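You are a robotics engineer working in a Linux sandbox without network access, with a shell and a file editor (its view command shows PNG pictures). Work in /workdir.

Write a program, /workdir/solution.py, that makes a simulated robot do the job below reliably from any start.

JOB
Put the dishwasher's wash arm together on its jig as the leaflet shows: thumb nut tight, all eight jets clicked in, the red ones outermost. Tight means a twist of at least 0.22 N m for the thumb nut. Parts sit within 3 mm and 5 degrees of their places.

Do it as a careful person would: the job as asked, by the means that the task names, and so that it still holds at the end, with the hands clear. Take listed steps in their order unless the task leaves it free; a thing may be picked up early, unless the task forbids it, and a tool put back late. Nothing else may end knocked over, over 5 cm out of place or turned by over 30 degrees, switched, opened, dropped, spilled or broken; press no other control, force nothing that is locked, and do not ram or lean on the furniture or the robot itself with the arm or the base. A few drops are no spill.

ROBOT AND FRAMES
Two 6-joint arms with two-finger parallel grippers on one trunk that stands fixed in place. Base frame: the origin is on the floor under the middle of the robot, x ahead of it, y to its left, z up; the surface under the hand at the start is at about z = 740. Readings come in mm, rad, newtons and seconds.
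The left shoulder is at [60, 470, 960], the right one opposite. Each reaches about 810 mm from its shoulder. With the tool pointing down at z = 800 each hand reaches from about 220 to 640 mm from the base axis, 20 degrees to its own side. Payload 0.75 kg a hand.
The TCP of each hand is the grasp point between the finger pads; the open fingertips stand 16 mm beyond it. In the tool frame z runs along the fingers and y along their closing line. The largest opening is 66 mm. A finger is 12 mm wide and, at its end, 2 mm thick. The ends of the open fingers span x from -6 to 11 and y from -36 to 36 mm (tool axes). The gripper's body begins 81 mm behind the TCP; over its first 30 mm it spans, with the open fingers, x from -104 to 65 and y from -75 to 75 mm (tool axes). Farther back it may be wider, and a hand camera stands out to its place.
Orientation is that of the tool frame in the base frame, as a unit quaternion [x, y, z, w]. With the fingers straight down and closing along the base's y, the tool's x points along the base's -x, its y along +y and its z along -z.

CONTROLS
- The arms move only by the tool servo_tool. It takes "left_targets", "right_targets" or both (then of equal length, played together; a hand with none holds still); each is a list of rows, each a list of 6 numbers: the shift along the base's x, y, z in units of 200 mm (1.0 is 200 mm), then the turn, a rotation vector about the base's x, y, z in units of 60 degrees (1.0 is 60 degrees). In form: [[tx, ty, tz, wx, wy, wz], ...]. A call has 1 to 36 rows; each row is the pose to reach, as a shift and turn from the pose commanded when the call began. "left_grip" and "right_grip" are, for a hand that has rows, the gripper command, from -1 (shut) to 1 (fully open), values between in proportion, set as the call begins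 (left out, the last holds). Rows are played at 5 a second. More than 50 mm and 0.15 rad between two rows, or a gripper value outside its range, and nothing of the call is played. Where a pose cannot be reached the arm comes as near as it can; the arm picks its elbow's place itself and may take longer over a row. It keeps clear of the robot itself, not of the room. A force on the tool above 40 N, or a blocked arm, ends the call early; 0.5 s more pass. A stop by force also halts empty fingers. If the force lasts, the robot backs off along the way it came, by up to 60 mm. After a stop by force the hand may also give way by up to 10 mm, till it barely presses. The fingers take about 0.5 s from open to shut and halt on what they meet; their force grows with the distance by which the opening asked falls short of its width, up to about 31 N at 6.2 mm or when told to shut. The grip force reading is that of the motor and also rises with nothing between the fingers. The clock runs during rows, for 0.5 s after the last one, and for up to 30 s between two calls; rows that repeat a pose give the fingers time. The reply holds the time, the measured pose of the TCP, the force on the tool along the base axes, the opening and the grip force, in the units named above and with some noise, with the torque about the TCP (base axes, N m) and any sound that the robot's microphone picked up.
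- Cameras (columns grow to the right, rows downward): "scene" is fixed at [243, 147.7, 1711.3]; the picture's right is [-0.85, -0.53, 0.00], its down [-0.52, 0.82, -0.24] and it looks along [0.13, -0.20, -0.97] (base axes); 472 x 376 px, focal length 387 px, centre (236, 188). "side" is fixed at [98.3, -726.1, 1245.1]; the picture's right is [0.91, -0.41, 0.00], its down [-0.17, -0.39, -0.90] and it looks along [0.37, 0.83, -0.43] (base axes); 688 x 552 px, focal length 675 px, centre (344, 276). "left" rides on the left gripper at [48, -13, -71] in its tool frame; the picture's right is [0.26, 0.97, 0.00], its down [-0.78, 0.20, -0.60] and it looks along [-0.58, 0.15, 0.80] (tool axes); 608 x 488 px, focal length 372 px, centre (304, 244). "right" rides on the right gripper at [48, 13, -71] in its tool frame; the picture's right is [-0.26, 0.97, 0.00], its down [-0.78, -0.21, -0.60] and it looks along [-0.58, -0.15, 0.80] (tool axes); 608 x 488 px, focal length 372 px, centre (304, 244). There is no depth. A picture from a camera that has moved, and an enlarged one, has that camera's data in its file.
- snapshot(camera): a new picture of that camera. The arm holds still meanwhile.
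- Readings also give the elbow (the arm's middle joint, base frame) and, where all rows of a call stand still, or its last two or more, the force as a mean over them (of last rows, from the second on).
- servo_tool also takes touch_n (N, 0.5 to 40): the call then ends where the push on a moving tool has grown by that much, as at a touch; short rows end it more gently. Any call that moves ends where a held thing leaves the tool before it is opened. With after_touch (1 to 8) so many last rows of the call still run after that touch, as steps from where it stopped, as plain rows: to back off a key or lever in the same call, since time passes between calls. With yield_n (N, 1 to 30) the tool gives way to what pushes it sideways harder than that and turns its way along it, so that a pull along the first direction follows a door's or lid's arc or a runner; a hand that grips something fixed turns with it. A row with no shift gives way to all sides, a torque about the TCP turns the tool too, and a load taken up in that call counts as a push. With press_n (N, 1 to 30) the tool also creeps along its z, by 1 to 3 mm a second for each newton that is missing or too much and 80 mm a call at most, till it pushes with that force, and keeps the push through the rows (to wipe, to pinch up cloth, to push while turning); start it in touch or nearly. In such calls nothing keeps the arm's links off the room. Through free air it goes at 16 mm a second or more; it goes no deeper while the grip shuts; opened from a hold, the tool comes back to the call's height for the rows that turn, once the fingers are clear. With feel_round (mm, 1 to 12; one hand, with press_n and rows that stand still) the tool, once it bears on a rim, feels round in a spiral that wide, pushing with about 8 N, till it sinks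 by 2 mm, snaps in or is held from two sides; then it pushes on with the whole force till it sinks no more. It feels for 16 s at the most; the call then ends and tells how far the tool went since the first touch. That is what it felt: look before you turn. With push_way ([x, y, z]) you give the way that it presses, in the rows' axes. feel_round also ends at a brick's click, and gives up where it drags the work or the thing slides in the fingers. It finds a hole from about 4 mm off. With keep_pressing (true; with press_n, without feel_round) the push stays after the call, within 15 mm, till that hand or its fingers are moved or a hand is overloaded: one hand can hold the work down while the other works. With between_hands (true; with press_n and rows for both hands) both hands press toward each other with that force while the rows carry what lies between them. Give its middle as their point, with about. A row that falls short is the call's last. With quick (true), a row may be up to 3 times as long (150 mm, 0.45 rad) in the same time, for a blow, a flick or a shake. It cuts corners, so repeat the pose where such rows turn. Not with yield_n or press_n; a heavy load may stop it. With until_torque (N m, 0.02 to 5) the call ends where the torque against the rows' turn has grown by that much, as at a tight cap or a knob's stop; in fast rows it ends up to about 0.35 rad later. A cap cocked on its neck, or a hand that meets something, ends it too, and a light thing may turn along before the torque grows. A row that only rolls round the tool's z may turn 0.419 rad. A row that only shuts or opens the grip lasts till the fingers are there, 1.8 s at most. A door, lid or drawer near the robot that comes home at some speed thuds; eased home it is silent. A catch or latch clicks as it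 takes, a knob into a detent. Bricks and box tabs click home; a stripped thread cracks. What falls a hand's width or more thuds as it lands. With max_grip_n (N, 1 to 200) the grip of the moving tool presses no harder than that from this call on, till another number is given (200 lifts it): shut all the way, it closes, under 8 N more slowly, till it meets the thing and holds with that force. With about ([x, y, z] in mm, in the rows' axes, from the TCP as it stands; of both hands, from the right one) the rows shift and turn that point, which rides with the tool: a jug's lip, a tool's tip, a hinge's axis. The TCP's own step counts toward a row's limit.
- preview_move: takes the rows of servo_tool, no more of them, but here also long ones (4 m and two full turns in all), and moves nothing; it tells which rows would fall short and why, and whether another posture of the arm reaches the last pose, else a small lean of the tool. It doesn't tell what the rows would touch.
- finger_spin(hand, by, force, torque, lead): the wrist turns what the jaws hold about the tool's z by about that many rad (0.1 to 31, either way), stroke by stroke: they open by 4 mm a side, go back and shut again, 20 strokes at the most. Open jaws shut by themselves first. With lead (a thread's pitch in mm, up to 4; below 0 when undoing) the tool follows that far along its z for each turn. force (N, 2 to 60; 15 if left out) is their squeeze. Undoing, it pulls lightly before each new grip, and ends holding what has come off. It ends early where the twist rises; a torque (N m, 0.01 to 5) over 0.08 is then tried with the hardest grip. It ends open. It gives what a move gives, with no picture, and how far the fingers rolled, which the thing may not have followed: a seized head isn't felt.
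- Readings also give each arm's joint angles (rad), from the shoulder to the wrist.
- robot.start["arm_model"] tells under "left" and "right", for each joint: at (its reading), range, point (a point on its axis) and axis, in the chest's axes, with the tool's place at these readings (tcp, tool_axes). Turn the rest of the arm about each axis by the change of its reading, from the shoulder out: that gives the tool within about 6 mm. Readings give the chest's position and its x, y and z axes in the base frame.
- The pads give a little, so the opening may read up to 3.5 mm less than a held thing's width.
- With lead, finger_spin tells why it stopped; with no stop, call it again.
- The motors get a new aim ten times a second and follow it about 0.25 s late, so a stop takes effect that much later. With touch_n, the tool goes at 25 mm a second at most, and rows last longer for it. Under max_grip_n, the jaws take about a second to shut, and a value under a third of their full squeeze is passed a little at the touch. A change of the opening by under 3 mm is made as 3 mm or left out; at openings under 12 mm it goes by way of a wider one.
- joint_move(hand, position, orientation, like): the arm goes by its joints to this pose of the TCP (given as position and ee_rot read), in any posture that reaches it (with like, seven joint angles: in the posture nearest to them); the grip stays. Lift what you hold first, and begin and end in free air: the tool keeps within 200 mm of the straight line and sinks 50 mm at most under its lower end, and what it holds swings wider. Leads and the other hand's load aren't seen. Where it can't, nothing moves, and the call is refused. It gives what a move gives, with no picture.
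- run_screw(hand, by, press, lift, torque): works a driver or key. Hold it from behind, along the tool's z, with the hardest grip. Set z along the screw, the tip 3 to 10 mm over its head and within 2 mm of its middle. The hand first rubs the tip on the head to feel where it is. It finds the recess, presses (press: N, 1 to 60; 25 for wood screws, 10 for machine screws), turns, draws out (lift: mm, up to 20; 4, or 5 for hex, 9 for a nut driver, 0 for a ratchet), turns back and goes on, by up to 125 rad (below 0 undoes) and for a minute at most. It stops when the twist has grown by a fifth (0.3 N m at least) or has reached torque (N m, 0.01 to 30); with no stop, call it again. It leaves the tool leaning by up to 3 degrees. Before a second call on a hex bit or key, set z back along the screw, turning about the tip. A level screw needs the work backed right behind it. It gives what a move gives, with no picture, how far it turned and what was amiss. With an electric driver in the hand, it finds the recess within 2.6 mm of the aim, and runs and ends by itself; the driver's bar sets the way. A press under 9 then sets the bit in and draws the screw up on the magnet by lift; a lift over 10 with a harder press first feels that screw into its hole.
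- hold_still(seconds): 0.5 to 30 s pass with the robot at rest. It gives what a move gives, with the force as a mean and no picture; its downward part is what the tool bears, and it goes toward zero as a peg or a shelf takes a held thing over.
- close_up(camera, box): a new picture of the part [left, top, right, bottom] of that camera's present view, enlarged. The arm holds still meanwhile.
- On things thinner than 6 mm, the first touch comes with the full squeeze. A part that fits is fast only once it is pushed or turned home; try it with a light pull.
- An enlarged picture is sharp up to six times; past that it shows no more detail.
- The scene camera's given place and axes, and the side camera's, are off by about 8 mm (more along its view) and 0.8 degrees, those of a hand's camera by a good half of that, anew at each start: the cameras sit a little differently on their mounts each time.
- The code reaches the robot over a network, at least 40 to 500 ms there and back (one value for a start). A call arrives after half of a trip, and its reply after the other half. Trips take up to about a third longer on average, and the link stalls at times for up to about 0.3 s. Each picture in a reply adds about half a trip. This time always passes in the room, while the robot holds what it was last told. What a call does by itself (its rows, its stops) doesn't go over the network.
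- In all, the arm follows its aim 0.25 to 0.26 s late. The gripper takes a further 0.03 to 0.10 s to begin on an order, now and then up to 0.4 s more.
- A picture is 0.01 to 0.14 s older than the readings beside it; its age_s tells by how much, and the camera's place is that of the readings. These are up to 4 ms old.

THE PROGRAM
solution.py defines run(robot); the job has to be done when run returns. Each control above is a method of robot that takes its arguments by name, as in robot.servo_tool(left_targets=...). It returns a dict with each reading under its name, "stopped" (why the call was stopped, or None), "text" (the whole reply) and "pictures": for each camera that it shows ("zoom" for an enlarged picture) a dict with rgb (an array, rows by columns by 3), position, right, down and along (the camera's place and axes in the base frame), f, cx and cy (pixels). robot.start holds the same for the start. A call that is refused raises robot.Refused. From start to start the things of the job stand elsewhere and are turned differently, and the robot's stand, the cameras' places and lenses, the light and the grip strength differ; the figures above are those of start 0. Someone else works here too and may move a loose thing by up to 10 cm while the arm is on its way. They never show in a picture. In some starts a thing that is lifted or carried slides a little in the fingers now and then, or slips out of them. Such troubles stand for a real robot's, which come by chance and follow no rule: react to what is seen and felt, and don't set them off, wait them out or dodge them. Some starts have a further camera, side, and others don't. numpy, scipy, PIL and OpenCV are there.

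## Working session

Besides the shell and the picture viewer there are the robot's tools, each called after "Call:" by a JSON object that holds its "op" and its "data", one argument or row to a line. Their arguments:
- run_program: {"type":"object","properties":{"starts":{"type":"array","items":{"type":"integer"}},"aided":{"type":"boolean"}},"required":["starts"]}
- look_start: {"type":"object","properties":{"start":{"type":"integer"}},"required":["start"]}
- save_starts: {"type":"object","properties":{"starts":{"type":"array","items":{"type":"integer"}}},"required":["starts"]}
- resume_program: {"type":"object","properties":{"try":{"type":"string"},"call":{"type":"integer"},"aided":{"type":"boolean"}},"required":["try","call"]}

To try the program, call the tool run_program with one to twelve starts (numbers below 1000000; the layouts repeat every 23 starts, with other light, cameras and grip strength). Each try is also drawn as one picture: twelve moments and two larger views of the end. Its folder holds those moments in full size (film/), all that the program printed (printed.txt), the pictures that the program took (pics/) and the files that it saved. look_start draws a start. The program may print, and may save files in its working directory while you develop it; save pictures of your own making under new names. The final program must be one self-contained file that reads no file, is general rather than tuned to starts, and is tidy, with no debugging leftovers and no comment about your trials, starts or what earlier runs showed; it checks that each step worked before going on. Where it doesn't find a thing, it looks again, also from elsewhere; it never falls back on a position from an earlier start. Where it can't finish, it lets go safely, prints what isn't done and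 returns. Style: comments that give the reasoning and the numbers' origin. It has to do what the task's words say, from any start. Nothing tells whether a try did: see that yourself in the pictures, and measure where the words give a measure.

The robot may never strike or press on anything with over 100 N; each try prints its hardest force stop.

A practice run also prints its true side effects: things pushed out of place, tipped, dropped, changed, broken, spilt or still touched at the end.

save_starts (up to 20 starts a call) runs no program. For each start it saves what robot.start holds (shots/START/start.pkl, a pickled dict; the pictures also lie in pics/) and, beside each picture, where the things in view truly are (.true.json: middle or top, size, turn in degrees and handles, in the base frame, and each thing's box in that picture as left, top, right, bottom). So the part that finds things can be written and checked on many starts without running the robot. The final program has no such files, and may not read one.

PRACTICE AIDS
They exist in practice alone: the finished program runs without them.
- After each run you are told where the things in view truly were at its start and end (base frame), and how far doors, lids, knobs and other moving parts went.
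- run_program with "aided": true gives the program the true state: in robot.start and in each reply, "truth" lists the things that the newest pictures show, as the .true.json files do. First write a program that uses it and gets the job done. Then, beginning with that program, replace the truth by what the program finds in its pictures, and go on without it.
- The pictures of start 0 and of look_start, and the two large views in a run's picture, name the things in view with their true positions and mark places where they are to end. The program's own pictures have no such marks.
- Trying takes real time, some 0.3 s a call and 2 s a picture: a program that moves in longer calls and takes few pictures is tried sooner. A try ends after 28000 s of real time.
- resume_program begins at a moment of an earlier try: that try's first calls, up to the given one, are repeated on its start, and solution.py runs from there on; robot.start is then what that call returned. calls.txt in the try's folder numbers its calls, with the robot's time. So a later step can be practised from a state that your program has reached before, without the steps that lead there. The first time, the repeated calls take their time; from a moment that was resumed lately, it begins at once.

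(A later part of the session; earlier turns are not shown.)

```bash
cd /workdir; wc -l src/*.py
```

```text
    85 src/p1_base.py
   202 src/p2_shapes.py
   201 src/p3_vision.py
   386 src/p4_arm.py
   214 src/p5_survey.py
   169 src/p6_bench.py
   227 src/p7_plan.py
   203 src/p8_moves.py
   365 src/p9_job.py
  2052 total
```

```bash
cd /workdir; cat src/p1_base.py src/p2_shapes.py
```

```text
import copy
import itertools

import cv2
import numpy as np
from scipy.spatial import ConvexHull
from scipy.spatial.transform import Rotation

X_AXIS, Y_AXIS, UP = np.eye(3)
DEG = np.pi / 180


def log(*a, **k): pass
def state(*a, **k): pass
def checkpoint(*a, **k): pass


# ---------------------------------------------------------------- poses (4 x 4 matrices, mm)

def unit(v):
    return np.asarray(v, float) / (np.linalg.norm(v) + 1e-12)


def turn(vector):
    """Rotation matrix of a rotation vector."""
    return cv2.Rodrigues(np.array(vector, float).reshape(3))[0]


def turn_of(R):
    """Rotation vector of a rotation matrix."""
    return Rotation.from_matrix(R).as_rotvec()


def angle_between(a, b):
    return float(np.arccos(np.clip(unit(a) @ unit(b), -1, 1)))


def heading(angle):
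    return np.array([np.cos(angle), np.sin(angle), 0.0])


def pose(p=(0, 0, 0), R=None):
    T = np.eye(4)
    T[:3, 3] = p
    if R is not None:
        T[:3, :3] = R
    return T


def inverse(T):
    return pose(-T[:3, :3].T @ T[:3, 3], T[:3, :3].T)


def apply(T, points):
    return np.asarray(points, float) @ T[:3, :3].T + T[:3, 3]


def nudged(T, step):
    """T shifted by step[:3] and turned about its own origin by step[3:] (outer axes)."""
    return pose(T[:3, 3] + step[:3], turn(step[3:]) @ T[:3, :3])


def shifted(T, shift):
    return pose(T[:3, 3] + shift, T[:3, :3])


def step_between(A, B):
    """The step for which nudged(A, step) is B."""
    return np.r_[B[:3, 3] - A[:3, 3], turn_of(B[:3, :3] @ A[:3, :3].T)]


def turned_about(T, point, vector):
    R = turn(vector)
    return pose(point + R @ (T[:3, 3] - point), R @ T[:3, :3])


def axes_along(z, y=None):
    """Right-handed axes with this z, and a y as near to the given one as can be."""
    z = unit(z)
    if y is None:
        y = np.cross(UP, z) if abs(z[2]) < 0.9 else Y_AXIS
    x = unit(np.cross(y, z))
    return np.column_stack([x, np.cross(z, x), z])


# ---------------------------------------------------------------- shapes of the things

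class Shape:
    """What a thing shows (edges, sampled each mm) and what it fills (convex solids)."""

    def __init__(self):
        self.edges = np.zeros((0, 7))      # point, tangent, count along the edge
        self.cones = []                    # (z0, r0, z1, r1): their outline depends on the eye
        self.solids = []                   # planes (n, d), inside where n.x + d < 0
        self.hulls = []                    # the corners of each solid
        self.corners = np.zeros((0, 3))

    def line(self, a, b):
        self.edges = np.vstack([self.edges, line_samples(a, b)])
        return self

    def circle(self, z, r, x=0.0, y=0.0):
        n = max(12, int(2 * np.pi * r))
        a = np.arange(n) * 2 * np.pi / n
        self.edges = np.vstack([self.edges, np.column_stack(
            [x + r * np.cos(a), y + r * np.sin(a), np.full(n, z), -np.sin(a), np.cos(a), 0 * a, np.arange(n)])])
        return self

    def rectangle(self, z, hx, hy, x=0.0, rounding=0.0):
        for s in (-1, 1):
            self.line([x - hx + rounding, s * hy, z], [x + hx - rounding, s * hy, z])
            self.line([x + s * hx, rounding - hy, z], [x + s * hx, hy - rounding, z])
        return self

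    def hull(self, points):
        planes = ConvexHull(points).equations
        self.solids.append(planes[np.unique(np.round(planes, 4), axis=0, return_index=True)[1]])
        self.hulls.append(points)
        self.corners = np.vstack(self.hulls)
        self.low, self.high = self.corners.min(0), self.corners.max(0)
        return self

    def box(self, xs, ys, zs):
        return self.hull(np.array([[x, y, z] for x in xs for y in ys for z in zs], float))

    def lathe(self, profile, rims):
        """A round, convex piece about z from (z, radius) pairs; rims lists those that show as a circle."""
        a = np.arange(16) * np.pi / 8
        self.hull(np.array([[r * np.cos(t), r * np.sin(t), z] for z, r in profile for t in a]))
        self.cones += [(*low, *high) for low, high in zip(profile, profile[1:])]
        for i in rims:
            self.circle(*profile[i])
        return self

    def skin(self, spacing):
        """Points all over its surface."""
        points = []
        for corners in self.hulls:
            for a, b, c in corners[ConvexHull(corners).simplices]:
                n = int(2 * max(np.linalg.norm([a - b, b - c, c - a], axis=1)) / spacing) + 1
                i, j = np.triu_indices(n + 1)
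                points.append(a + np.outer(i, b - a) / n + np.outer(n - j, c - a) / n)
        points = np.vstack(points)
        return np.vstack([self.corners, points[np.unique(np.round(points / spacing), axis=0, return_index=True)[1]]])

    def samples(self, eye):
        """All edge samples as seen from eye (own frame): the fixed ones and the round outlines."""
        out = [self.edges]
        for z0, r0, z1, r1 in self.cones:
            cosine = (r0 + (r1 - r0) / (z1 - z0) * (eye[2] - z0)) / (np.hypot(*eye[:2]) + 1e-9)
            if abs(cosine) < 1:
                for s in (-1, 1):
                    u = heading(np.arctan2(eye[1], eye[0]) + s * np.arccos(cosine))
                    out.append(line_samples(r0 * u + z0 * UP, r1 * u + z1 * UP))
        return np.vstack(out)


def line_samples(a, b):
    a, b = np.array(a, float), np.array(b, float)
    n = max(1, int(np.linalg.norm(b - a)))
    k = np.arange(n)
    return np.column_stack([a + np.outer((k + 0.5) / n, b - a), np.tile(unit(b - a), (n, 1)), k])


# The dimensions (mm) were measured on enlarged pictures of the parts. Each thing has its origin
# in the middle of its underside, a jet in the middle of its head's cylinder, z from stem to tip.
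HUB_TOP, FLANGE, BAR, ARM_HEIGHT, RING_HEIGHT, SPINDLE_TOP = 30.0, 8.0, 18.0, 28.0, 12.0, 91.3
BLUE_HOLES, RED_HOLES = (-118, -82, -46, 46, 82, 118), (-154, 154)
JET_RADIUS, JET_END, JET_SHOULDER, JET_TIP = 8.5, -16.5, -6.5, 11.5


def jig_shape():
    s = Shape().box((-114.2, 114.2), (-34.4, 34.4), (0, 6)).rectangle(6, 114.2, 34.4)
    s.lathe([(6, 20), (HUB_TOP, 20)], [1]).lathe([(HUB_TOP, 4.9), (90, 4.9), (SPINDLE_TOP, 4)], [0, 2])
    for x in (-98, 98):
        s.box((x - 4.3, x + 4.3), (-23, 23), (6, 37.5)).rectangle(6, 4.3, 23, x)
        for side in (-1, 1):
            s.circle(8, 3.9, np.sign(x) * 60, side * 25)
            s.hull(np.array([[x + dx, side * y, z] for dx in (-4.3, 4.3) for y in (16.6, 23) for z in (37.5, 45)]
                            + [[x + dx, side * y, 51.4] for dx in (-2.5, 2.5) for y in (20.5, 23)]))
            for dx in (-4.3, 4.3):
                s.line([x + dx, side * 23, 6], [x + dx, side * 23, 45])
                s.line([x + dx, side * 16.6, 37.5], [x + dx, side * 16.6, 45])
            s.line([x + side * 4.3, -16.6, 37.5], [x + side * 4.3, 16.6, 37.5])
    return s


def arm_shape():
    s = Shape().box((-172, 172), (-16, 16), (0, BAR)).rectangle(BAR, 172, 15.8, rounding=8)
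    s.lathe([(BAR, 15.8), (ARM_HEIGHT, 15.8)], [1]).circle(ARM_HEIGHT - 1, 9.5)
    for x in BLUE_HOLES + RED_HOLES:
        s.circle(BAR, 6.05 if x in RED_HOLES else 4.63, x)
    return s


def drainer_shape():
    s = Shape().box((-90, 90), (-42, 42), (0, 16)).rectangle(16, 90, 42).rectangle(0, 90, 42)
    for x in (-70.5, -23.5, 23.5, 70.5):       # the holes that look the same either way round
        s.circle(16, 5.03, x, np.sign(x) * 23.5)
    return s


def jet_shape(stem):
    return (Shape().lathe([(JET_END, stem - 1.38), (JET_END + 2.5, stem), (JET_SHOULDER, stem)], [0])
            .lathe([(JET_SHOULDER, JET_RADIUS), (6.5, JET_RADIUS), (JET_TIP, 5.0)], [0, 1, 2]))


SHAPES = {
    "jig": jig_shape(),
    "wash arm": arm_shape(),
    "drainer": drainer_shape(),
    "mat": Shape().box((-256, 256), (-190, 190), (-3, -1)).rectangle(0, 256, 190, rounding=16),
    "tray": Shape().box((-63, 63), (-53, 53), (0, 31)),
    "bush": Shape().lathe([(0, 17), (FLANGE, 17)], [0, 1]).lathe([(FLANGE, 9), (32.6, 9), (34, 7.8)], [1])
    .circle(34, 5.3),
    "thrust ring": Shape().lathe([(0, 16), (RING_HEIGHT, 16)], [0, 1]).circle(RING_HEIGHT, 6.1),
    "thumb nut": Shape().lathe([(0, 11), (6, 11)], [0]).lathe([(6, 17), (18, 16.8)], [0, 1]).circle(17.3, 5.6),
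    "blue jet": jet_shape(4.5),
    "red jet": jet_shape(6.05),
}


def finger_corners(gap, side, back):
    """Corners of a finger's section, back mm behind its end, in the tool frame.

    The finger is a wedge; the slopes were fitted to its outline in the hand camera."""
    return np.array([[x, side * (gap / 2 + y), 16 - back]
                     for x in (FINGER_X - 5 - 0.384 * back, FINGER_X + 5 + 0.192 * back)
                     for y in (0.108 * back - 0.07, 1.4 + 0.445 * back)])


FINGER_X = 4.2


def finger_shape(gap):
    s = Shape()
    for side in (-1, 1):
        end, middle, root = (finger_corners(gap, side, back) for back in (0, 42, 58))
        s.hull(np.vstack([end, middle]))
        # The rounded root bulges toward the camera; it only hides, its outline isn't used.
        s.hull(np.vstack([middle] + [root + [dx, 0, dz] for dx in (0, 9) for dz in (4, -14)]))
        s.line(end[0], middle[0]).line(end[3], middle[3]).line(end[0], end[2]).line(end[1], end[3])
    return s


def hand_skins():
    """Points on one finger (shut, on the +y side) and on the rest of the hand, in the tool frame.

    The body's boxes were read off pictures of the hand: rail, wrist, the block at -x, the camera."""
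    finger = Shape().hull(np.vstack([finger_corners(0, 1, back) for back in (0, 30)])).skin(2.5)
    root = Shape().hull(np.vstack([finger_corners(0, 1, back) for back in (30, 52)])).box((-22, 24), (4, 28), (-70, -36))
    body = (Shape().box((-24, 24), (-76, 76), (-102, -66)).box((-30, 26), (-32, 32), (-215, -102))
            .box((-108, -60), (-24, 24), (-140, -92)).box((-60, -30), (-20, 20), (-140, -108))
            .box((24, 66), (-24, 24), (-94, -66)))
    return np.vstack([finger, root.skin(7)]), body.skin(11), body.corners


FINGER_SKIN, BODY_SKIN, BODY_CORNERS = hand_skins()


class Thing:
    def __init__(self, kind, T, shape=None):
        self.kind, self.T, self.shape = kind, T, shape or SHAPES[kind]
        self.fitted = False                # sits in its place of the assembly

    @property
    def p(self):
        return self.T[:3, 3]

    @property
    def axis(self):
        return self.T[:3, 2]

    def moved(self, T):
        """A stand-in of this thing at another pose."""
        return Thing(self.kind, T, self.shape)

    def ball(self):
        low, high = self.shape.low, self.shape.high
        return apply(self.T, (low + high) / 2), np.linalg.norm(high - low) / 2

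    def distance(self, points):
        """About how far the points are outside it (below 0: inside)."""
        local = apply(inverse(self.T), points)
        return np.min([(local @ P[:, :3].T + P[:, 3]).max(-1) for P in self.shape.solids], axis=0)
```

```bash
cd /workdir; cat src/p3_vision.py; 
```

```text
# ---------------------------------------------------------------- seeing: fitting shapes to edges

class View:
    """A picture with its camera, whose pose T has the columns right, down, along."""

    def __init__(self, picture, T=None):
        self.rgb, self.f = picture["rgb"], picture["f"]
        self.centre = np.array([picture["cx"], picture["cy"]]) - 0.5
        self.size = np.array(self.rgb.shape[1::-1])
        axes = np.column_stack([picture[k] for k in ("right", "down", "along")])
        self.given = pose(picture["position"], Rotation.from_matrix(axes).as_matrix())
        self.T = self.given if T is None else T
        # The root of the brightness makes edges in shade count about as much as those in glare.
        self.image = cv2.GaussianBlur(16 * np.sqrt(self.rgb.astype(np.float32) + 8), (0, 0), 0.8)

    def project(self, points):
        v = apply(inverse(self.T), points)
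        return v[..., :2] / np.maximum(v[..., 2:], 1.0) * self.f + self.centre

    def shows(self, points, border=4):
        uv = self.project(points)
        return ((uv > border) & (uv < self.size - 1 - border)).all(-1) & ((points - self.T[:3, 3]) @ self.T[:3, 2] > 10)

    def ray(self, uv):
        return unit(self.T[:3, :3] @ np.r_[(np.asarray(uv) - self.centre) / self.f, 1])

    def on_level(self, uv, z):
        ray = self.ray(uv)
        return self.T[:3, 3] + ray * (z - self.T[2, 3]) / ray[2]

    def pixels(self, image, uv):
        uv = uv.astype(np.float32)
        return cv2.remap(image, uv[..., 0], uv[..., 1], cv2.INTER_LINEAR, borderMode=cv2.BORDER_REPLICATE)


def hidden(eye, points, things, grow=-0.3):
    """Which points lie behind one of the things, these taken as grow mm larger."""
    out = np.zeros(len(points), bool)
    rays = points - eye
    for thing in things:
        centre, radius = thing.ball()
        along = np.clip(rays @ (centre - eye) / (rays * rays).sum(1), 0, 1)
        near = np.flatnonzero(~out & (np.linalg.norm(eye + along[:, None] * rays - centre, axis=1) < radius + 2))
        if not len(near):
            continue
        start, way = apply(inverse(thing.T), eye), rays[near] @ thing.T[:3, :3]
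        for P in thing.shape.solids:
            rate = way @ P[:, :3].T + 1e-12
            t = -(P[:, :3] @ start + P[:, 3] - grow) / rate
            out[near] |= np.where(rate < 0, t, 0).max(1).clip(0) < np.where(rate > 0, t, 1).min(1).clip(None, 1)
    return out


def visible_edges(view, thing, others, masks=(), spacing=4.0):
    """The thing's edge samples (own frame) that the view shows, about spacing px apart.

    masks are things of less sure outline (the own hand); they hide a little more."""
    eye = view.T[:3, 3]
    E = thing.shape.samples(apply(inverse(thing.T), eye))
    E = E[view.shows(apply(thing.T, E[:, :3]))]
    if not len(E):
        return E
    points = apply(thing.T, E[:, :3])
    per_mm = np.linalg.norm(view.project(points + E[:, 3:6] @ thing.T[:3, :3].T) - view.project(points), axis=1)
    keep = E[:, 6] % np.maximum(1, np.round(spacing / (per_mm + 1e-6))) == 0
    E, points = E[keep], points[keep]
    return E[~(hidden(eye, points, [thing] + [t for t in others if t is not thing]) | hidden(eye, points, masks, 0.8))]


def edge_geometry(view, thing, E):
    """Pixels and picture normals of edge samples, their points, and px along the normal per mm."""
    points = apply(thing.T, E[:, :3])
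    uv = view.project(points)
    tangent = view.project(points + 0.05 * E[:, 3:6] @ thing.T[:3, :3].T) - uv
    normal = tangent[:, ::-1] * [-1, 1] / (np.linalg.norm(tangent, axis=1)[:, None] + 1e-12)
    depth = (points - view.T[:3, 3]) @ view.T[:3, 2]
    slope = np.column_stack([normal * view.f, -((uv - view.centre) * normal).sum(1)]) / depth[:, None]
    return uv, normal, points, slope @ view.T[:3, :3].T


def nearest_edge(view, uv, normal, spread):
    """Offset (px) along each normal to the likeliest edge of the picture, and trust in it (0 to 1)."""
    d = np.arange(-2.5 * spread - 1.5, 2.5 * spread + 1.6, 0.5)
    line = uv[:, None] + d[:, None] * normal[:, None]
    sideways = 1.5 * normal[:, None, ::-1] * [-1, 1]
    left, middle, right = (view.pixels(view.image, line + k * sideways) for k in (-1, 0, 1))
    profile = (left + middle + right) / 3
    across = np.linalg.norm(profile[:, 2:] - profile[:, :-2], axis=2)
    # An edge that runs another way than the model's changes sideways, too, and counts less.
    strength = (across - 0.5 * np.linalg.norm(right - left, axis=2)[:, 1:-1] / 3)[:, 1:-1]
    d = d[2:-2]
    peak = (across[:, 1:-1] >= across[:, 2:]) & (across[:, 1:-1] > across[:, :-2])
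    score = peak * np.clip(strength - 2, 0, 30) * np.exp(-0.5 * (d / spread) ** 2)
    row, best = np.arange(len(uv)), score.argmax(1)
    a, b, c = (across[row, best + k] for k in range(3))
    offset = d[best] + np.clip(0.25 * (a - c) / np.minimum(a - 2 * b + c, -1e-6), -0.5, 0.5)
    return offset, np.clip((strength[row, best] - 2.5) / 8, 0, 1) * (score.max(1) > 0)


EDGE_NOISE = 0.8       # px; twice the scatter, since neighbouring samples share their errors
FINE = (3, 2, 1.4, 1.2)
WIDE = (8, 7, 6, 5, 4) + FINE


def fit(sights, free, spreads=FINE, others=(), masks=()):
    """Moves cameras and things till the things' edges lie on the pictures' edges.

    sights maps each view to the things in it; others and masks only hide. free maps a thing, or a
    tuple of views from one camera, to its 6 x k matrix of likely errors: the columns are steps (see
    nudged) of one standard deviation. Returns each thing's support (the share of its visible samples
    that lie on an edge, and their number) and the covariances."""
    slots, size = {}, 0
    for key, basis in free.items():
        slots[key], size = slice(size, size + basis.shape[1]), size + basis.shape[1]
    movers = {key: key if isinstance(key, tuple) else (key,) for key in free}
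    first = {key: movers[key][0].T for key in free}
    x, H = np.zeros(size), np.eye(size)
    for count, spread in enumerate(spreads):
        if count == 0 or spread == FINE[1]:
            pairs = [(v, t, visible_edges(v, t, [*things, *others], masks)) for v, things in sights.items() for t in things]
            pairs = [pair for pair in pairs if len(pair[2])]
        H, g, tally = np.eye(size), -x, {t: np.zeros(2) for things in sights.values() for t in things}
        for view, thing, E in pairs:
            uv, normal, points, slope = edge_geometry(view, thing, E)
            offset, trust = nearest_edge(view, uv, normal, spread)
            tally[thing] += [((np.abs(offset) < 1.3) * np.minimum(1, 3 * trust)).sum(), len(E)]
            weight = trust / (1 + (offset / (0.8 * spread)) ** 2) ** 2 / max(EDGE_NOISE, 0.5 * spread) ** 2
            J = np.zeros((len(E), size))
            for key, basis in free.items():
                sign = 1 if key is thing else -1 if view in movers[key] else 0
                if sign:
                    lever = points - movers[key][0].T[:3, 3]
                    J[:, slots[key]] = sign * np.hstack([slope, np.cross(lever, slope)]) @ basis
            H += J.T @ (J * weight[:, None])
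            g = g + J.T @ (weight * offset)
        if size:
            x = x + np.linalg.solve(H, g)
        for key, basis in free.items():
            for mover in movers[key]:
                mover.T = nudged(first[key], basis @ x[slots[key]])
    covariance = np.linalg.inv(H)
    return ({t: (n[0] / max(n[1], 1), int(n[1])) for t, n in tally.items()},
            {key: basis @ covariance[slots[key], slots[key]] @ basis.T for key, basis in free.items()})


def loose(shift, spin=0.0, tilt=0.0, rise=0.0):
    """Likely errors of a thing on a level surface (mm and rad), for fit."""
    return np.diag([shift, shift, rise, tilt, tilt, spin])


def direction_field(image, shrink, blur):
    """Edge directions as (cos 2a, sin 2a), near 1 long on any clear edge, shrunk and blurred."""
    gx, gy = (cv2.Sobel(image, cv2.CV_32F, *k, scale=0.125) for k in ((1, 0), (0, 1)))
    xx, yy, xy = (gx * gx).sum(2), (gy * gy).sum(2), (gx * gy).sum(2)
    field = np.dstack([xx - yy, 2 * xy]) / (xx + yy + 40)[..., None]
    return cv2.GaussianBlur(cv2.resize(field, None, fx=1 / shrink, fy=1 / shrink, interpolation=cv2.INTER_AREA),
                            (0, 0), blur)


def doubled(normal):
    """Directions as in direction_field."""
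    return np.column_stack([normal[:, 0] ** 2 - normal[:, 1] ** 2, 2 * normal[:, 0] * normal[:, 1]])


def direction_template(uv, normal, shape, weight=1.0):
    template = np.zeros((*shape, 2), np.float32)
    at = np.round(uv).astype(int)
    ok = ((at >= 0) & (at < shape[::-1])).all(1)
    np.add.at(template, (at[ok, 1], at[ok, 0]), weight * doubled(normal[ok]))
    return template


def shift_scores(view, thing, shifts):
    """How well the thing's edges agree with the picture's for each of many shifts of the camera (own axes)."""
    _, normal, points, _ = edge_geometry(view, thing, visible_edges(view, thing, [], spacing=10))
    local = apply(inverse(view.T), points) - shifts[:, None]
    field = view.pixels(direction_field(view.image, 1, 2.5), local[..., :2] / local[..., 2:] * view.f + view.centre)
    return (field * doubled(normal)).sum(2).mean(1)


def rough_camera_poses(view, things, masks, reach, count=3):
    """Camera poses, turned by up to reach (rad) and moved along the view, under which the edges agree best."""
    parts = [edge_geometry(view, t, E) for t in things for E in [visible_edges(view, t, things, masks)] if len(E)]
    if not parts:
        return []
    uv, normal, points = (np.vstack([part[k] for part in parts]) for k in range(3))
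    depth = np.median((points - view.T[:3, 3]) @ view.T[:3, 2])
    field, pad = direction_field(view.image, 4, 0.8), int(reach * view.f / 4) + 2
    padded = cv2.copyMakeBorder(field, pad, pad, pad, pad, cv2.BORDER_CONSTANT)
    found = []
    for spin in np.arange(-int(reach / 0.025), int(reach / 0.025) + 1) * 0.025:
        Q = turn(spin * UP)[:2, :2]
        for scale in (0.94, 0.97, 1, 1.03, 1.06):
            at = (scale * (uv - view.centre) @ Q.T + view.centre + 0.5) / 4 - 0.5
            score = cv2.matchTemplate(padded, direction_template(at, normal @ Q.T, field.shape[:2]), cv2.TM_CCORR)
            _, best, _, place = cv2.minMaxLoc(score)
            found.append((best, spin, scale, (np.array(place) - pad) * 4 / view.f))
    return [view.T @ pose([0, 0, depth * (1 - 1 / scale)], turn([0, 0, -spin]) @ turn([dv, -du, 0]))
            for _, spin, scale, (du, dv) in sorted(found, key=lambda f: -f[0])[:count]]
```

```bash
cd /workdir; cat src/p4_arm.py
```

```text
# ---------------------------------------------------------------- the arms

class Trouble(Exception):
    """A step didn't work out; whoever catches it looks again and tries anew."""


class Rethink(Trouble):
    """A closer look has spoilt a plan; the map is still good."""


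def about(axis, angle):
    """Rotation matrices about x, y or z (0, 1, 2), for one angle or many."""
    angle = np.asarray(angle, float)
    R = np.zeros(angle.shape + (3, 3))
    i, j = (axis + 1) % 3, (axis + 2) % 3
    R[..., axis, axis] = 1
    R[..., i, i] = R[..., j, j] = np.cos(angle)
    R[..., j, i], R[..., i, j] = np.sin(angle), -np.sin(angle)
    return R


JOINTS = [0, 1, 3, 4, 5, 6]            # of the seven readings; the third joint doesn't move


class Kinematics:
    """Waist, shoulder, elbow and a wrist of three joints that meet in a point.

    The angles are: the arm's bearing, the upper arm's lean, the elbow's bend (0: straight),
    forearm roll, wrist pitch and tool roll. Sizes and ranges come from the robot's arm model."""

    def __init__(self, start, hand):
        model = start["arm_model"][hand]
        shoulder, elbow, wrist = (np.array(model["point"][i]) for i in (1, 3, 5))
        self.shoulder = shoulder + start["chest position"]
        self.upper, self.fore = np.linalg.norm(elbow - shoulder), np.linalg.norm(wrist - elbow)
        self.tool = np.linalg.norm(model["tcp"] - wrist)
        crank = angle_between(elbow - shoulder, UP) * np.sign(model["at"][1] + 0.2) - model["at"][1]
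        self.zero = np.array([0, crank, -crank, 0, 0, 0])
        mirror = np.sign(model["axis"][0][2])
        self.signs = np.array([mirror, 1, 1, mirror, 1, mirror])
        self.low, self.high = np.array(model["range"])[JOINTS].T + self.zero
        # A nearly straight elbow or wrist counts as an end, too: there the joints race for a small move,
        # and their friction reads as a large force.
        self.low[[2, 3, 4]], self.high[3] = (0.38, -2.2, 0.15), 2.2

    def from_readings(self, angles, position):
        """The angles as read (to 0.5 mrad), made finer by the position, which is read to 0.1 mm."""
        q = np.array(angles)[JOINTS] * self.signs + self.zero
        J = self.jacobian(q)[:3]
        return q + J.T @ np.linalg.solve(J @ J.T + 100 ** 2 * np.eye(3), position - self.forward(q)[0][:3, 3])

    def forward(self, q):
        """The tool's pose, and a point on each joint's axis with that axis."""
        waist = about(2, q[0])
        fore = waist @ about(1, q[1] + q[2] - np.pi / 2)
        rolled = fore @ about(0, q[3])
        hand = rolled @ about(1, q[4]) @ about(0, q[5])
        elbow = self.shoulder + self.upper * (waist @ about(1, q[1]))[:, 2]
        wrist = elbow + self.fore * fore[:, 0]
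        T = pose(wrist + self.tool * hand[:, 0], hand[:, ::-1] * [-1, 1, 1])
        return (T, np.array([self.shoulder, self.shoulder, elbow, wrist, wrist, wrist]),
                np.array([UP, waist[:, 1], waist[:, 1], fore[:, 0], rolled[:, 1], hand[:, 0]]))

    def jacobian(self, q):
        T, points, axes = self.forward(q)
        return np.vstack([np.cross(axes, T[:3, 3] - points).T, axes.T])

    def joints(self, T):
        """The angles for one tool pose or many, with the elbow up and the wrist pitched down."""
        R = T[..., :3, :3]
        v = T[..., :3, 3] - self.tool * R[..., 2] - self.shoulder
        far = np.linalg.norm(v, axis=-1)
        bend = np.arccos(np.clip((far ** 2 - self.upper ** 2 - self.fore ** 2) / (2 * self.upper * self.fore), -1, 1))
        lean = np.arccos(v[..., 2] / far) - np.arctan2(self.fore * np.sin(bend), self.upper + self.fore * np.cos(bend))
        bearing = np.arctan2(v[..., 1], v[..., 0])
        fore = about(2, bearing) @ about(1, lean + bend - np.pi / 2)
        W = np.swapaxes(fore, -1, -2) @ (R[..., ::-1] * [1, 1, -1])
        return np.stack([bearing, lean, bend, np.arctan2(W[..., 1, 0], -W[..., 2, 0]),
                         np.arccos(np.clip(W[..., 0, 0], -1, 1)), np.arctan2(W[..., 0, 1], W[..., 0, 2])], axis=-1)

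    def slack(self, q):
        """The least angle left to a joint's end."""
        return np.minimum(q - self.low, self.high - q).min(-1)

    def deck_room(self, q):
        """How far the hand is from the deck that the arms stand on. Previews of moves put the zone that
        the robot keeps out of at 122 mm before and 135 mm below the shoulders; 4 mm are added."""
        finger = FINGER_SKIN + 20 * Y_AXIS
        points = apply(self.forward(q)[0], np.vstack([BODY_SKIN, finger, finger * [1, -1, 1]]))
        return ((points - self.shoulder)[:, [0, 2]] - [126, -131]).max(1).min()


class Calibration:
    """Learns from pictures how the true tool pose differs from the one that the motors report.

    A Kalman filter over: an offset of each joint, of the tool, of the arm's foot, sag in
    proportion to reach, and a small rest that holds only near the posture where it was seen."""

    SPREAD = np.r_[[0.02, 0.02, 0.02, 0.04, 0.04, 0.04], [2, 2, 2, 0.01, 0.01], [15, 15, 10, 0.012, 0.012],
                   [0.004, 0.004, 0.004], [0.4, 0.4, 0.4, 0.0015, 0.0015, 0.0015]]

    def __init__(self, kinematics):
        self.kinematics = kinematics
        self.x, self.P, self.last = np.zeros(len(self.SPREAD)), np.diag(self.SPREAD ** 2), None

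    def kept(self, q):
        return 0.0 if self.last is None else np.exp(-np.linalg.norm(q - self.last) / 0.7)

    def effects(self, q):
        T, points, axes = self.kinematics.forward(q)
        p, R, J = T[:3, 3], T[:3, :3], self.kinematics.jacobian(q)
        foot = np.block([[np.eye(3), np.cross(np.eye(3)[:2], p - points[0]).T], [np.zeros((3, 3)), np.eye(3)[:, :2]]])
        lever = (np.cross(p - points, -UP) * axes).sum(1) / [1, 500, 300, 200, 200, 1]
        return np.hstack([J, np.kron(np.eye(2), R)[:, :5], foot, (J * lever)[:, [1, 2, 4]], np.eye(6)])

    def state_at(self, q):
        fade = np.r_[np.ones(len(self.x) - 6), np.full(6, self.kept(q))]
        return self.x * fade, self.P * np.outer(fade, fade) + np.diag((1 - fade ** 2) * self.SPREAD ** 2)

    def error(self, q):
        return self.effects(q) @ self.state_at(q)[0]

    def rough_joints(self, tools):
        """The readings at which the tool truly has these poses (many at once), good to about 2 mm."""
        joints, tool, foot, sag = np.split(self.x, [6, 11, 16, 19])[:4]
        foot = shifted(turned_about(pose(), self.kinematics.shoulder, np.r_[foot[3:], 0]), foot[:3])
        q = self.kinematics.joints(inverse(foot) @ tools @ inverse(pose(tool[:3], turn(np.r_[tool[3:], 0]))))
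        return q - joints - [0, sag[0], sag[1], 0, sag[2] / 2, 0]

    def doubt(self, q):
        """Covariance of the true tool pose."""
        A = self.effects(q)
        return A @ self.state_at(q)[1] @ A.T

    def loosen(self, share):
        """Takes back some of the trust in what was learnt."""
        self.P = self.P + np.diag((share * self.SPREAD) ** 2)

    def learn(self, q, change, covariance):
        """Takes in a fit that began at the expected pose, with doubt(q) as its prior."""
        A, (x, P) = self.effects(q), self.state_at(q)
        S = A @ P @ A.T
        gain = P @ A.T @ np.linalg.inv(S)
        self.x, self.P, self.last = x + gain @ change, P - gain @ (S - covariance) @ gain.T, q


def nominal_mount(hand):
    """The hand camera in the tool frame, as the robot's description gives it."""
    s = 1 if hand == "right" else -1
    axes = [[-0.256 * s, 0.967, 0], [-0.776, -0.205 * s, -0.597], [-0.577, -0.153 * s, 0.802]]
    return pose([48, 12.7 * s, -71], Rotation.from_matrix(np.transpose(axes)).as_matrix())


# A joint stays put till its command leads it by about this much (rad; from slow moves to and fro).
PLAY = np.array([2.5, 16, 6, 2, 2, 3]) / 1000
LEAD = np.array([12, 40, 25, 15, 25, 15]) / 1000       # in free air it never leads by more
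STIFFNESS = np.array([250, 275, 390, 61, 135, 40]) * 1000.0      # N mm a rad, from pushes on the jig
TOUCH = 4.5                            # N; in free air the joints' friction reads as up to 2.5
STILL = np.array([0.4, 1.5, 0.8, 2, 2, 4]) / 1000      # less than this is no move of a joint


def eased(rows):
    """Shares of a way, one a row, that start and end gently and go 1 / rows of it at the fastest."""
    n = int(np.pi / 2 * rows) + 1
    return 0.5 - 0.5 * np.cos(np.pi * np.arange(1, n + 1) / n)


class Arm:
    """One arm. All poses that go in and out are true ones, in the frame of the table's map."""

    def __init__(self, robot, hand):
        self.robot, self.hand, self.reply = robot, hand, robot.start
        self.kinematics = Kinematics(robot.start, hand)
        self.calibration = Calibration(self.kinematics)
        self.mount, self.mount_support = nominal_mount(hand), 0.0
        self.lead = np.zeros(6)            # how far the command is ahead of the joints
        self.side = np.zeros(6)            # the way that each joint moved last
        self.held, self.hold, self.in_hand = None, None, None
        self.parked = self.calibrated = self.snapped = False

    # --- readings

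    def reading(self, name):
        return self.reply[f"{self.hand}_{name}"]

    @property
    def gap(self):
        return self.reading("finger_gap")

    @property
    def q(self):
        return self.kinematics.from_readings(self.reading("joint angles"), self.reading("position"))

    @property
    def T(self):
        return self.pose_at(self.q)

    def pose_at(self, q):
        return nudged(self.kinematics.forward(q)[0], self.calibration.error(q))

    def joints_for(self, T):
        q = self.kinematics.joints(T)
        for _ in range(3):
            error = self.calibration.error(q)
            q = self.kinematics.joints(pose(T[:3, 3] - error[:3], turn(-error[3:]) @ T[:3, :3]))
        return q

    def holds(self):
        """Whether the fingers are still on the thing; the pads give by up to 3.5 mm."""
        return self.held is not None and self.gap > self.hold.width - 5

    def masks(self):
        """What hides the bench from the hand's camera."""
        fingers = Thing("fingers", self.T, finger_shape(self.gap))
        return [fingers] + ([self.held.moved(self.T @ self.in_hand)] if self.held else [])

    # --- moving

    def send(self, commands, **options):
        """Plays joint commands as rows, from the command that stands; returns why it stopped, if so."""
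        base = self.q + self.lead
        options = {f"{self.hand}_grip" if k == "grip" else k: v for k, v in options.items()}
        for i in range(0, len(commands), 20):
            start = self.kinematics.forward(base)[0]
            rows = [(step_between(start, self.kinematics.forward(c)[0]) / np.repeat([200, np.pi / 3], 3)).tolist()
                    for c in commands[i:i + 20]]
            self.reply = self.robot.servo_tool(**{f"{self.hand}_targets": rows}, **options)
            self.snapped |= any(line.startswith("heard") and "snap" in line for line in self.reply["text"].splitlines())
            if self.reply["stopped"]:
                self.lead = np.zeros(6)
                return self.reply["stopped"]
            base = commands[i:i + 20][-1]
        self.lead = np.clip(base - self.q, -0.2, 0.2)
        return None

    def filled(self, commands):
        """The commands with others put in between, to keep each row within the robot's 50 mm and 0.15 rad."""
        out, waiting = [self.q + self.lead], commands[::-1]
        while waiting:
            step = step_between(self.kinematics.forward(out[-1])[0], self.kinematics.forward(waiting[-1])[0])
            n = int(max(np.linalg.norm(step[:3]) / 47, np.linalg.norm(step[3:]) / 0.14, np.abs(waiting[-1] - out[-1]).max() / 0.3))
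            if n:
                waiting.append(out[-1] + (waiting[-1] - out[-1]) / (n + 1))
            else:
                out.append(waiting.pop())
        return out[1:]

    def play(self, path, wait=1, share=1.0, **options):
        """Moves through joint angles, one a row; returns why it stopped, if so.

        A joint that turns back is led through this share of its play."""
        if len(path) > 1:
            # The command isn't reported, and pressing moves it; this keeps the reckoning from drifting.
            self.lead = np.clip(self.lead, -LEAD, LEAD)
        before, side, commands = self.q, self.side, []
        for q in path:
            side = np.where(np.abs(q - before) > STILL, np.sign(q - before), side)
            commands.append(q + self.lead + share * PLAY * (side - self.side))
            before = q
        stop = self.send(self.filled(commands + commands[-1:] * wait), **options)
        self.side = side
        return stop

    def follow(self, path, wait=1, share=1.0):
        stop = self.play(path, wait, share)
        if stop:
            raise Trouble(f"the {self.hand} arm was {stop}")

    def nearest_joints(self, T):
        return np.clip(self.joints_for(T), self.kinematics.low + 0.01, self.kinematics.high - 0.01)

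    def line(self, start, T, mm=12.0, rad=0.07):
        """Joint angles along the straight way from start to T."""
        step = step_between(start, T)
        shares = eased(max(np.linalg.norm(step[:3]) / mm, np.linalg.norm(step[3:]) / rad))
        return [self.nearest_joints(nudged(start, step * share)) for share in shares]

    def sweep(self, start, q):
        """Joint angles along the straight way in joint space, at up to 40 mm or 0.13 rad a row."""
        rates = [self.kinematics.jacobian(start + share * (q - start)) @ (q - start) for share in (0.2, 0.5, 0.8)]
        rows = max(max(np.linalg.norm(r[:3]) / 55, np.linalg.norm(r[3:]) / 0.17) for r in rates)
        return [start + share * (q - start) for share in eased(rows)]

    def move(self, T, mm=12.0):
        """Goes straight to T through free air; it ends some millimetres off."""
        self.follow(self.line(self.T, T, mm))

    def step(self, change):
        """A small step (see nudged). The joints' own jolts loosen them, so half the play is enough."""
        q, lead, side = self.q, self.lead, self.side
        weight = np.repeat([1, 40], 3)         # a degree of lean counts as 0.7 mm
        J = self.kinematics.jacobian(q) * weight[:, None]
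        wanted, downward = np.linalg.solve(J, weight * change), np.linalg.solve(J, np.r_[-UP, 0, 0, 0])
        # On the way down the wrist makes a small correction rather than that the shoulder or elbow turn back.
        free = (PLAY < 0.005) | (wanted * downward > 0) | (np.abs(wanted) > 0.012) | (change[2] > 0)
        wanted[free], wanted[~free] = np.linalg.lstsq(J[:, free], weight * change, rcond=None)[0], 0
        self.follow([q + wanted], wait=0, share=0.5)
        stuck = (np.abs(self.q - q) < 2 * STILL) & (PLAY > 0.01)
        self.side = np.where(stuck, np.clip(side + (self.lead - lead) / PLAY, -1, 1), self.side)

    def steer(self, T, drop):
        """One step toward T, down by drop at most. Each new aim is about 0.4 mm off at random, so
        the step takes out only 0.6 of the error; that holds the tool within about 0.6 mm of its line."""
        change = 0.6 * step_between(self.T, T)
        change[2] = max(1.25 * change[2], -drop)
        self.step(change)

    def reach(self, T, within=0.9, room=4.0, early=2.5):
        """Comes down to T, the last 22 mm less than room off its line; a touch up to early mm over T ends it.

        Fingers that land on something higher up are lifted off it and come down anew; if they keep landing
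        only a little higher, it is the map's height that is off."""
        touch, bumps = np.clip(self.reading("wrist_force")[2] + 4, TOUCH + 2, 10), 0
        for _ in range(24):
            miss = step_between(self.T, T)
            aside, height, felt = np.hypot(*miss[:2]), -miss[2], self.reading("wrist_force")[2] > touch
            if aside < 1.5 * within and abs(height) < within or felt and height < early + 2 * bumps and aside < 3:
                break
            log('   r', miss[:3], np.array(self.reading('wrist_force')), (self.lead * 1000).round(), self.side)
            if felt:
                bumps += 1
                self.move(shifted(self.T, 10 * UP), 5)
                if bumps > 2:
                    raise Rethink(f"the {self.hand} hand lands on something")
            else:
                lined_up = aside < min(1.5 + height / 4, max(0.8 * room, 0.9) + max(height - 22, 0) / 3)
                self.steer(T, 5.0 if lined_up else 1.0)
        log('reach', _, step_between(self.T, T) * [1, 1, 1, 57, 57, 57])
        if np.linalg.norm((self.T - T)[:3, 3]) > 3 + max(within, early + 2 * bumps):
            raise Trouble(f"the {self.hand} hand doesn't get to its place")

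    def press(self, T, point, force, seated=-np.inf, rock=0.0):
        """Goes down the vertical through T against up to that force at the point (tool frame), till a snap
        or till it bears on something less than seated mm over T. Then eases off; returns the hardest push.

        A command straight below would push sideways about as hard, so each joint gets its share of the load."""
        def loaded(load):
            return self.kinematics.jacobian(self.q).T @ np.r_[load, np.cross(self.T[:3, :3] @ point, load)] / STIFFNESS

        hardest, heights = 0.0, [np.inf] * 3
        for count in range(40):
            felt, miss = np.array(self.reading("wrist_force")), step_between(self.T, T)
            hardest, change = max(hardest, felt[2]), 0.4 * miss * [1, 1, 0, 1, 1, 1]
            heights.append(-miss[2])
            spent = felt[2] > force - 1.5 and (not rock or heights[-4] - heights[-1] < 0.5)
            if self.snapped or spent or felt[2] > TOUCH + 0.5 and heights[-1] < seated or miss[2] > 7:
                break
            if felt[2] < TOUCH - 1:
                self.step(change - np.r_[0, 0, np.clip(-miss[2] / 2, 2, 3 + 3 * count), 0, 0, 0])
            else:
                # A slight twist to and fro frees a wedge, and so does a tilt by rock (rad) that goes round.
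                change[3:] += 0.008 * (-1) ** count * UP + rock * heading(2.1 * count)
                steering = np.linalg.solve(self.kinematics.jacobian(self.q), change)
                if self.send([self.q + self.lead + steering + loaded(np.r_[0.3 * felt[:2], -min(force - felt[2], 6)])]):
                    return force
            log('press', state(self, T, True))
        self.send([self.q + self.lead + loaded(0.75 * felt)])
        log('eased', state(self, T, True))
        return hardest

    def grip(self, gap, force=200, wait=4):
        """Asks for an opening (mm; 0 shuts with the given force) while the arm stays as it is."""
        self.send([self.q + self.lead] * wait, grip=float(np.clip(gap / 33 - 1, -1, 1)), max_grip_n=force)

    def view(self):
        return View(self.robot.snapshot(camera=self.hand)["pictures"][self.hand], self.T @ self.mount)

    def find_mount(self):
        """Finds where the camera sits on the hand, from the fingers' outlines at several openings."""
        # The camera is said to be off by some 5 mm, more along its view: these shifts span three times that.
        shifts = np.array(list(itertools.product(range(-16, 17), range(-16, 17), range(-24, 25, 3))), float)
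        given, sights, scores, results = nominal_mount(self.hand), {}, 0.0, []
        for gap in (8, 22, 36, 50):
            self.grip(gap)
            view, fingers = self.view(), Thing("fingers", pose(), finger_shape(self.gap))
            view.T, sights[view] = given, [fingers]
            scores = scores + shift_scores(view, fingers, shifts)
        for _ in range(4):
            shift = shifts[scores.argmax()]
            scores[np.linalg.norm((shifts - shift) * [1, 1, 0.5], axis=1) < 3.1] = -np.inf
            for view in sights:
                view.T = given @ pose(shift)
            support = fit(sights, {tuple(sights): np.diag([4, 4, 4, 0.008, 0.008, 0.008])}, WIDE[2:] + FINE)[0]
            results.append((np.mean([share for share, _ in support.values()]), view.T))
        log('mount', self.hand, [round(r[0], 2) for r in results], step_between(given, max(results, key=lambda r: r[0])[1]) * [1, 1, 1, 57, 57, 57])
        self.mount_support, self.mount = max(results + [(self.mount_support, self.mount)], key=lambda r: r[0])
```

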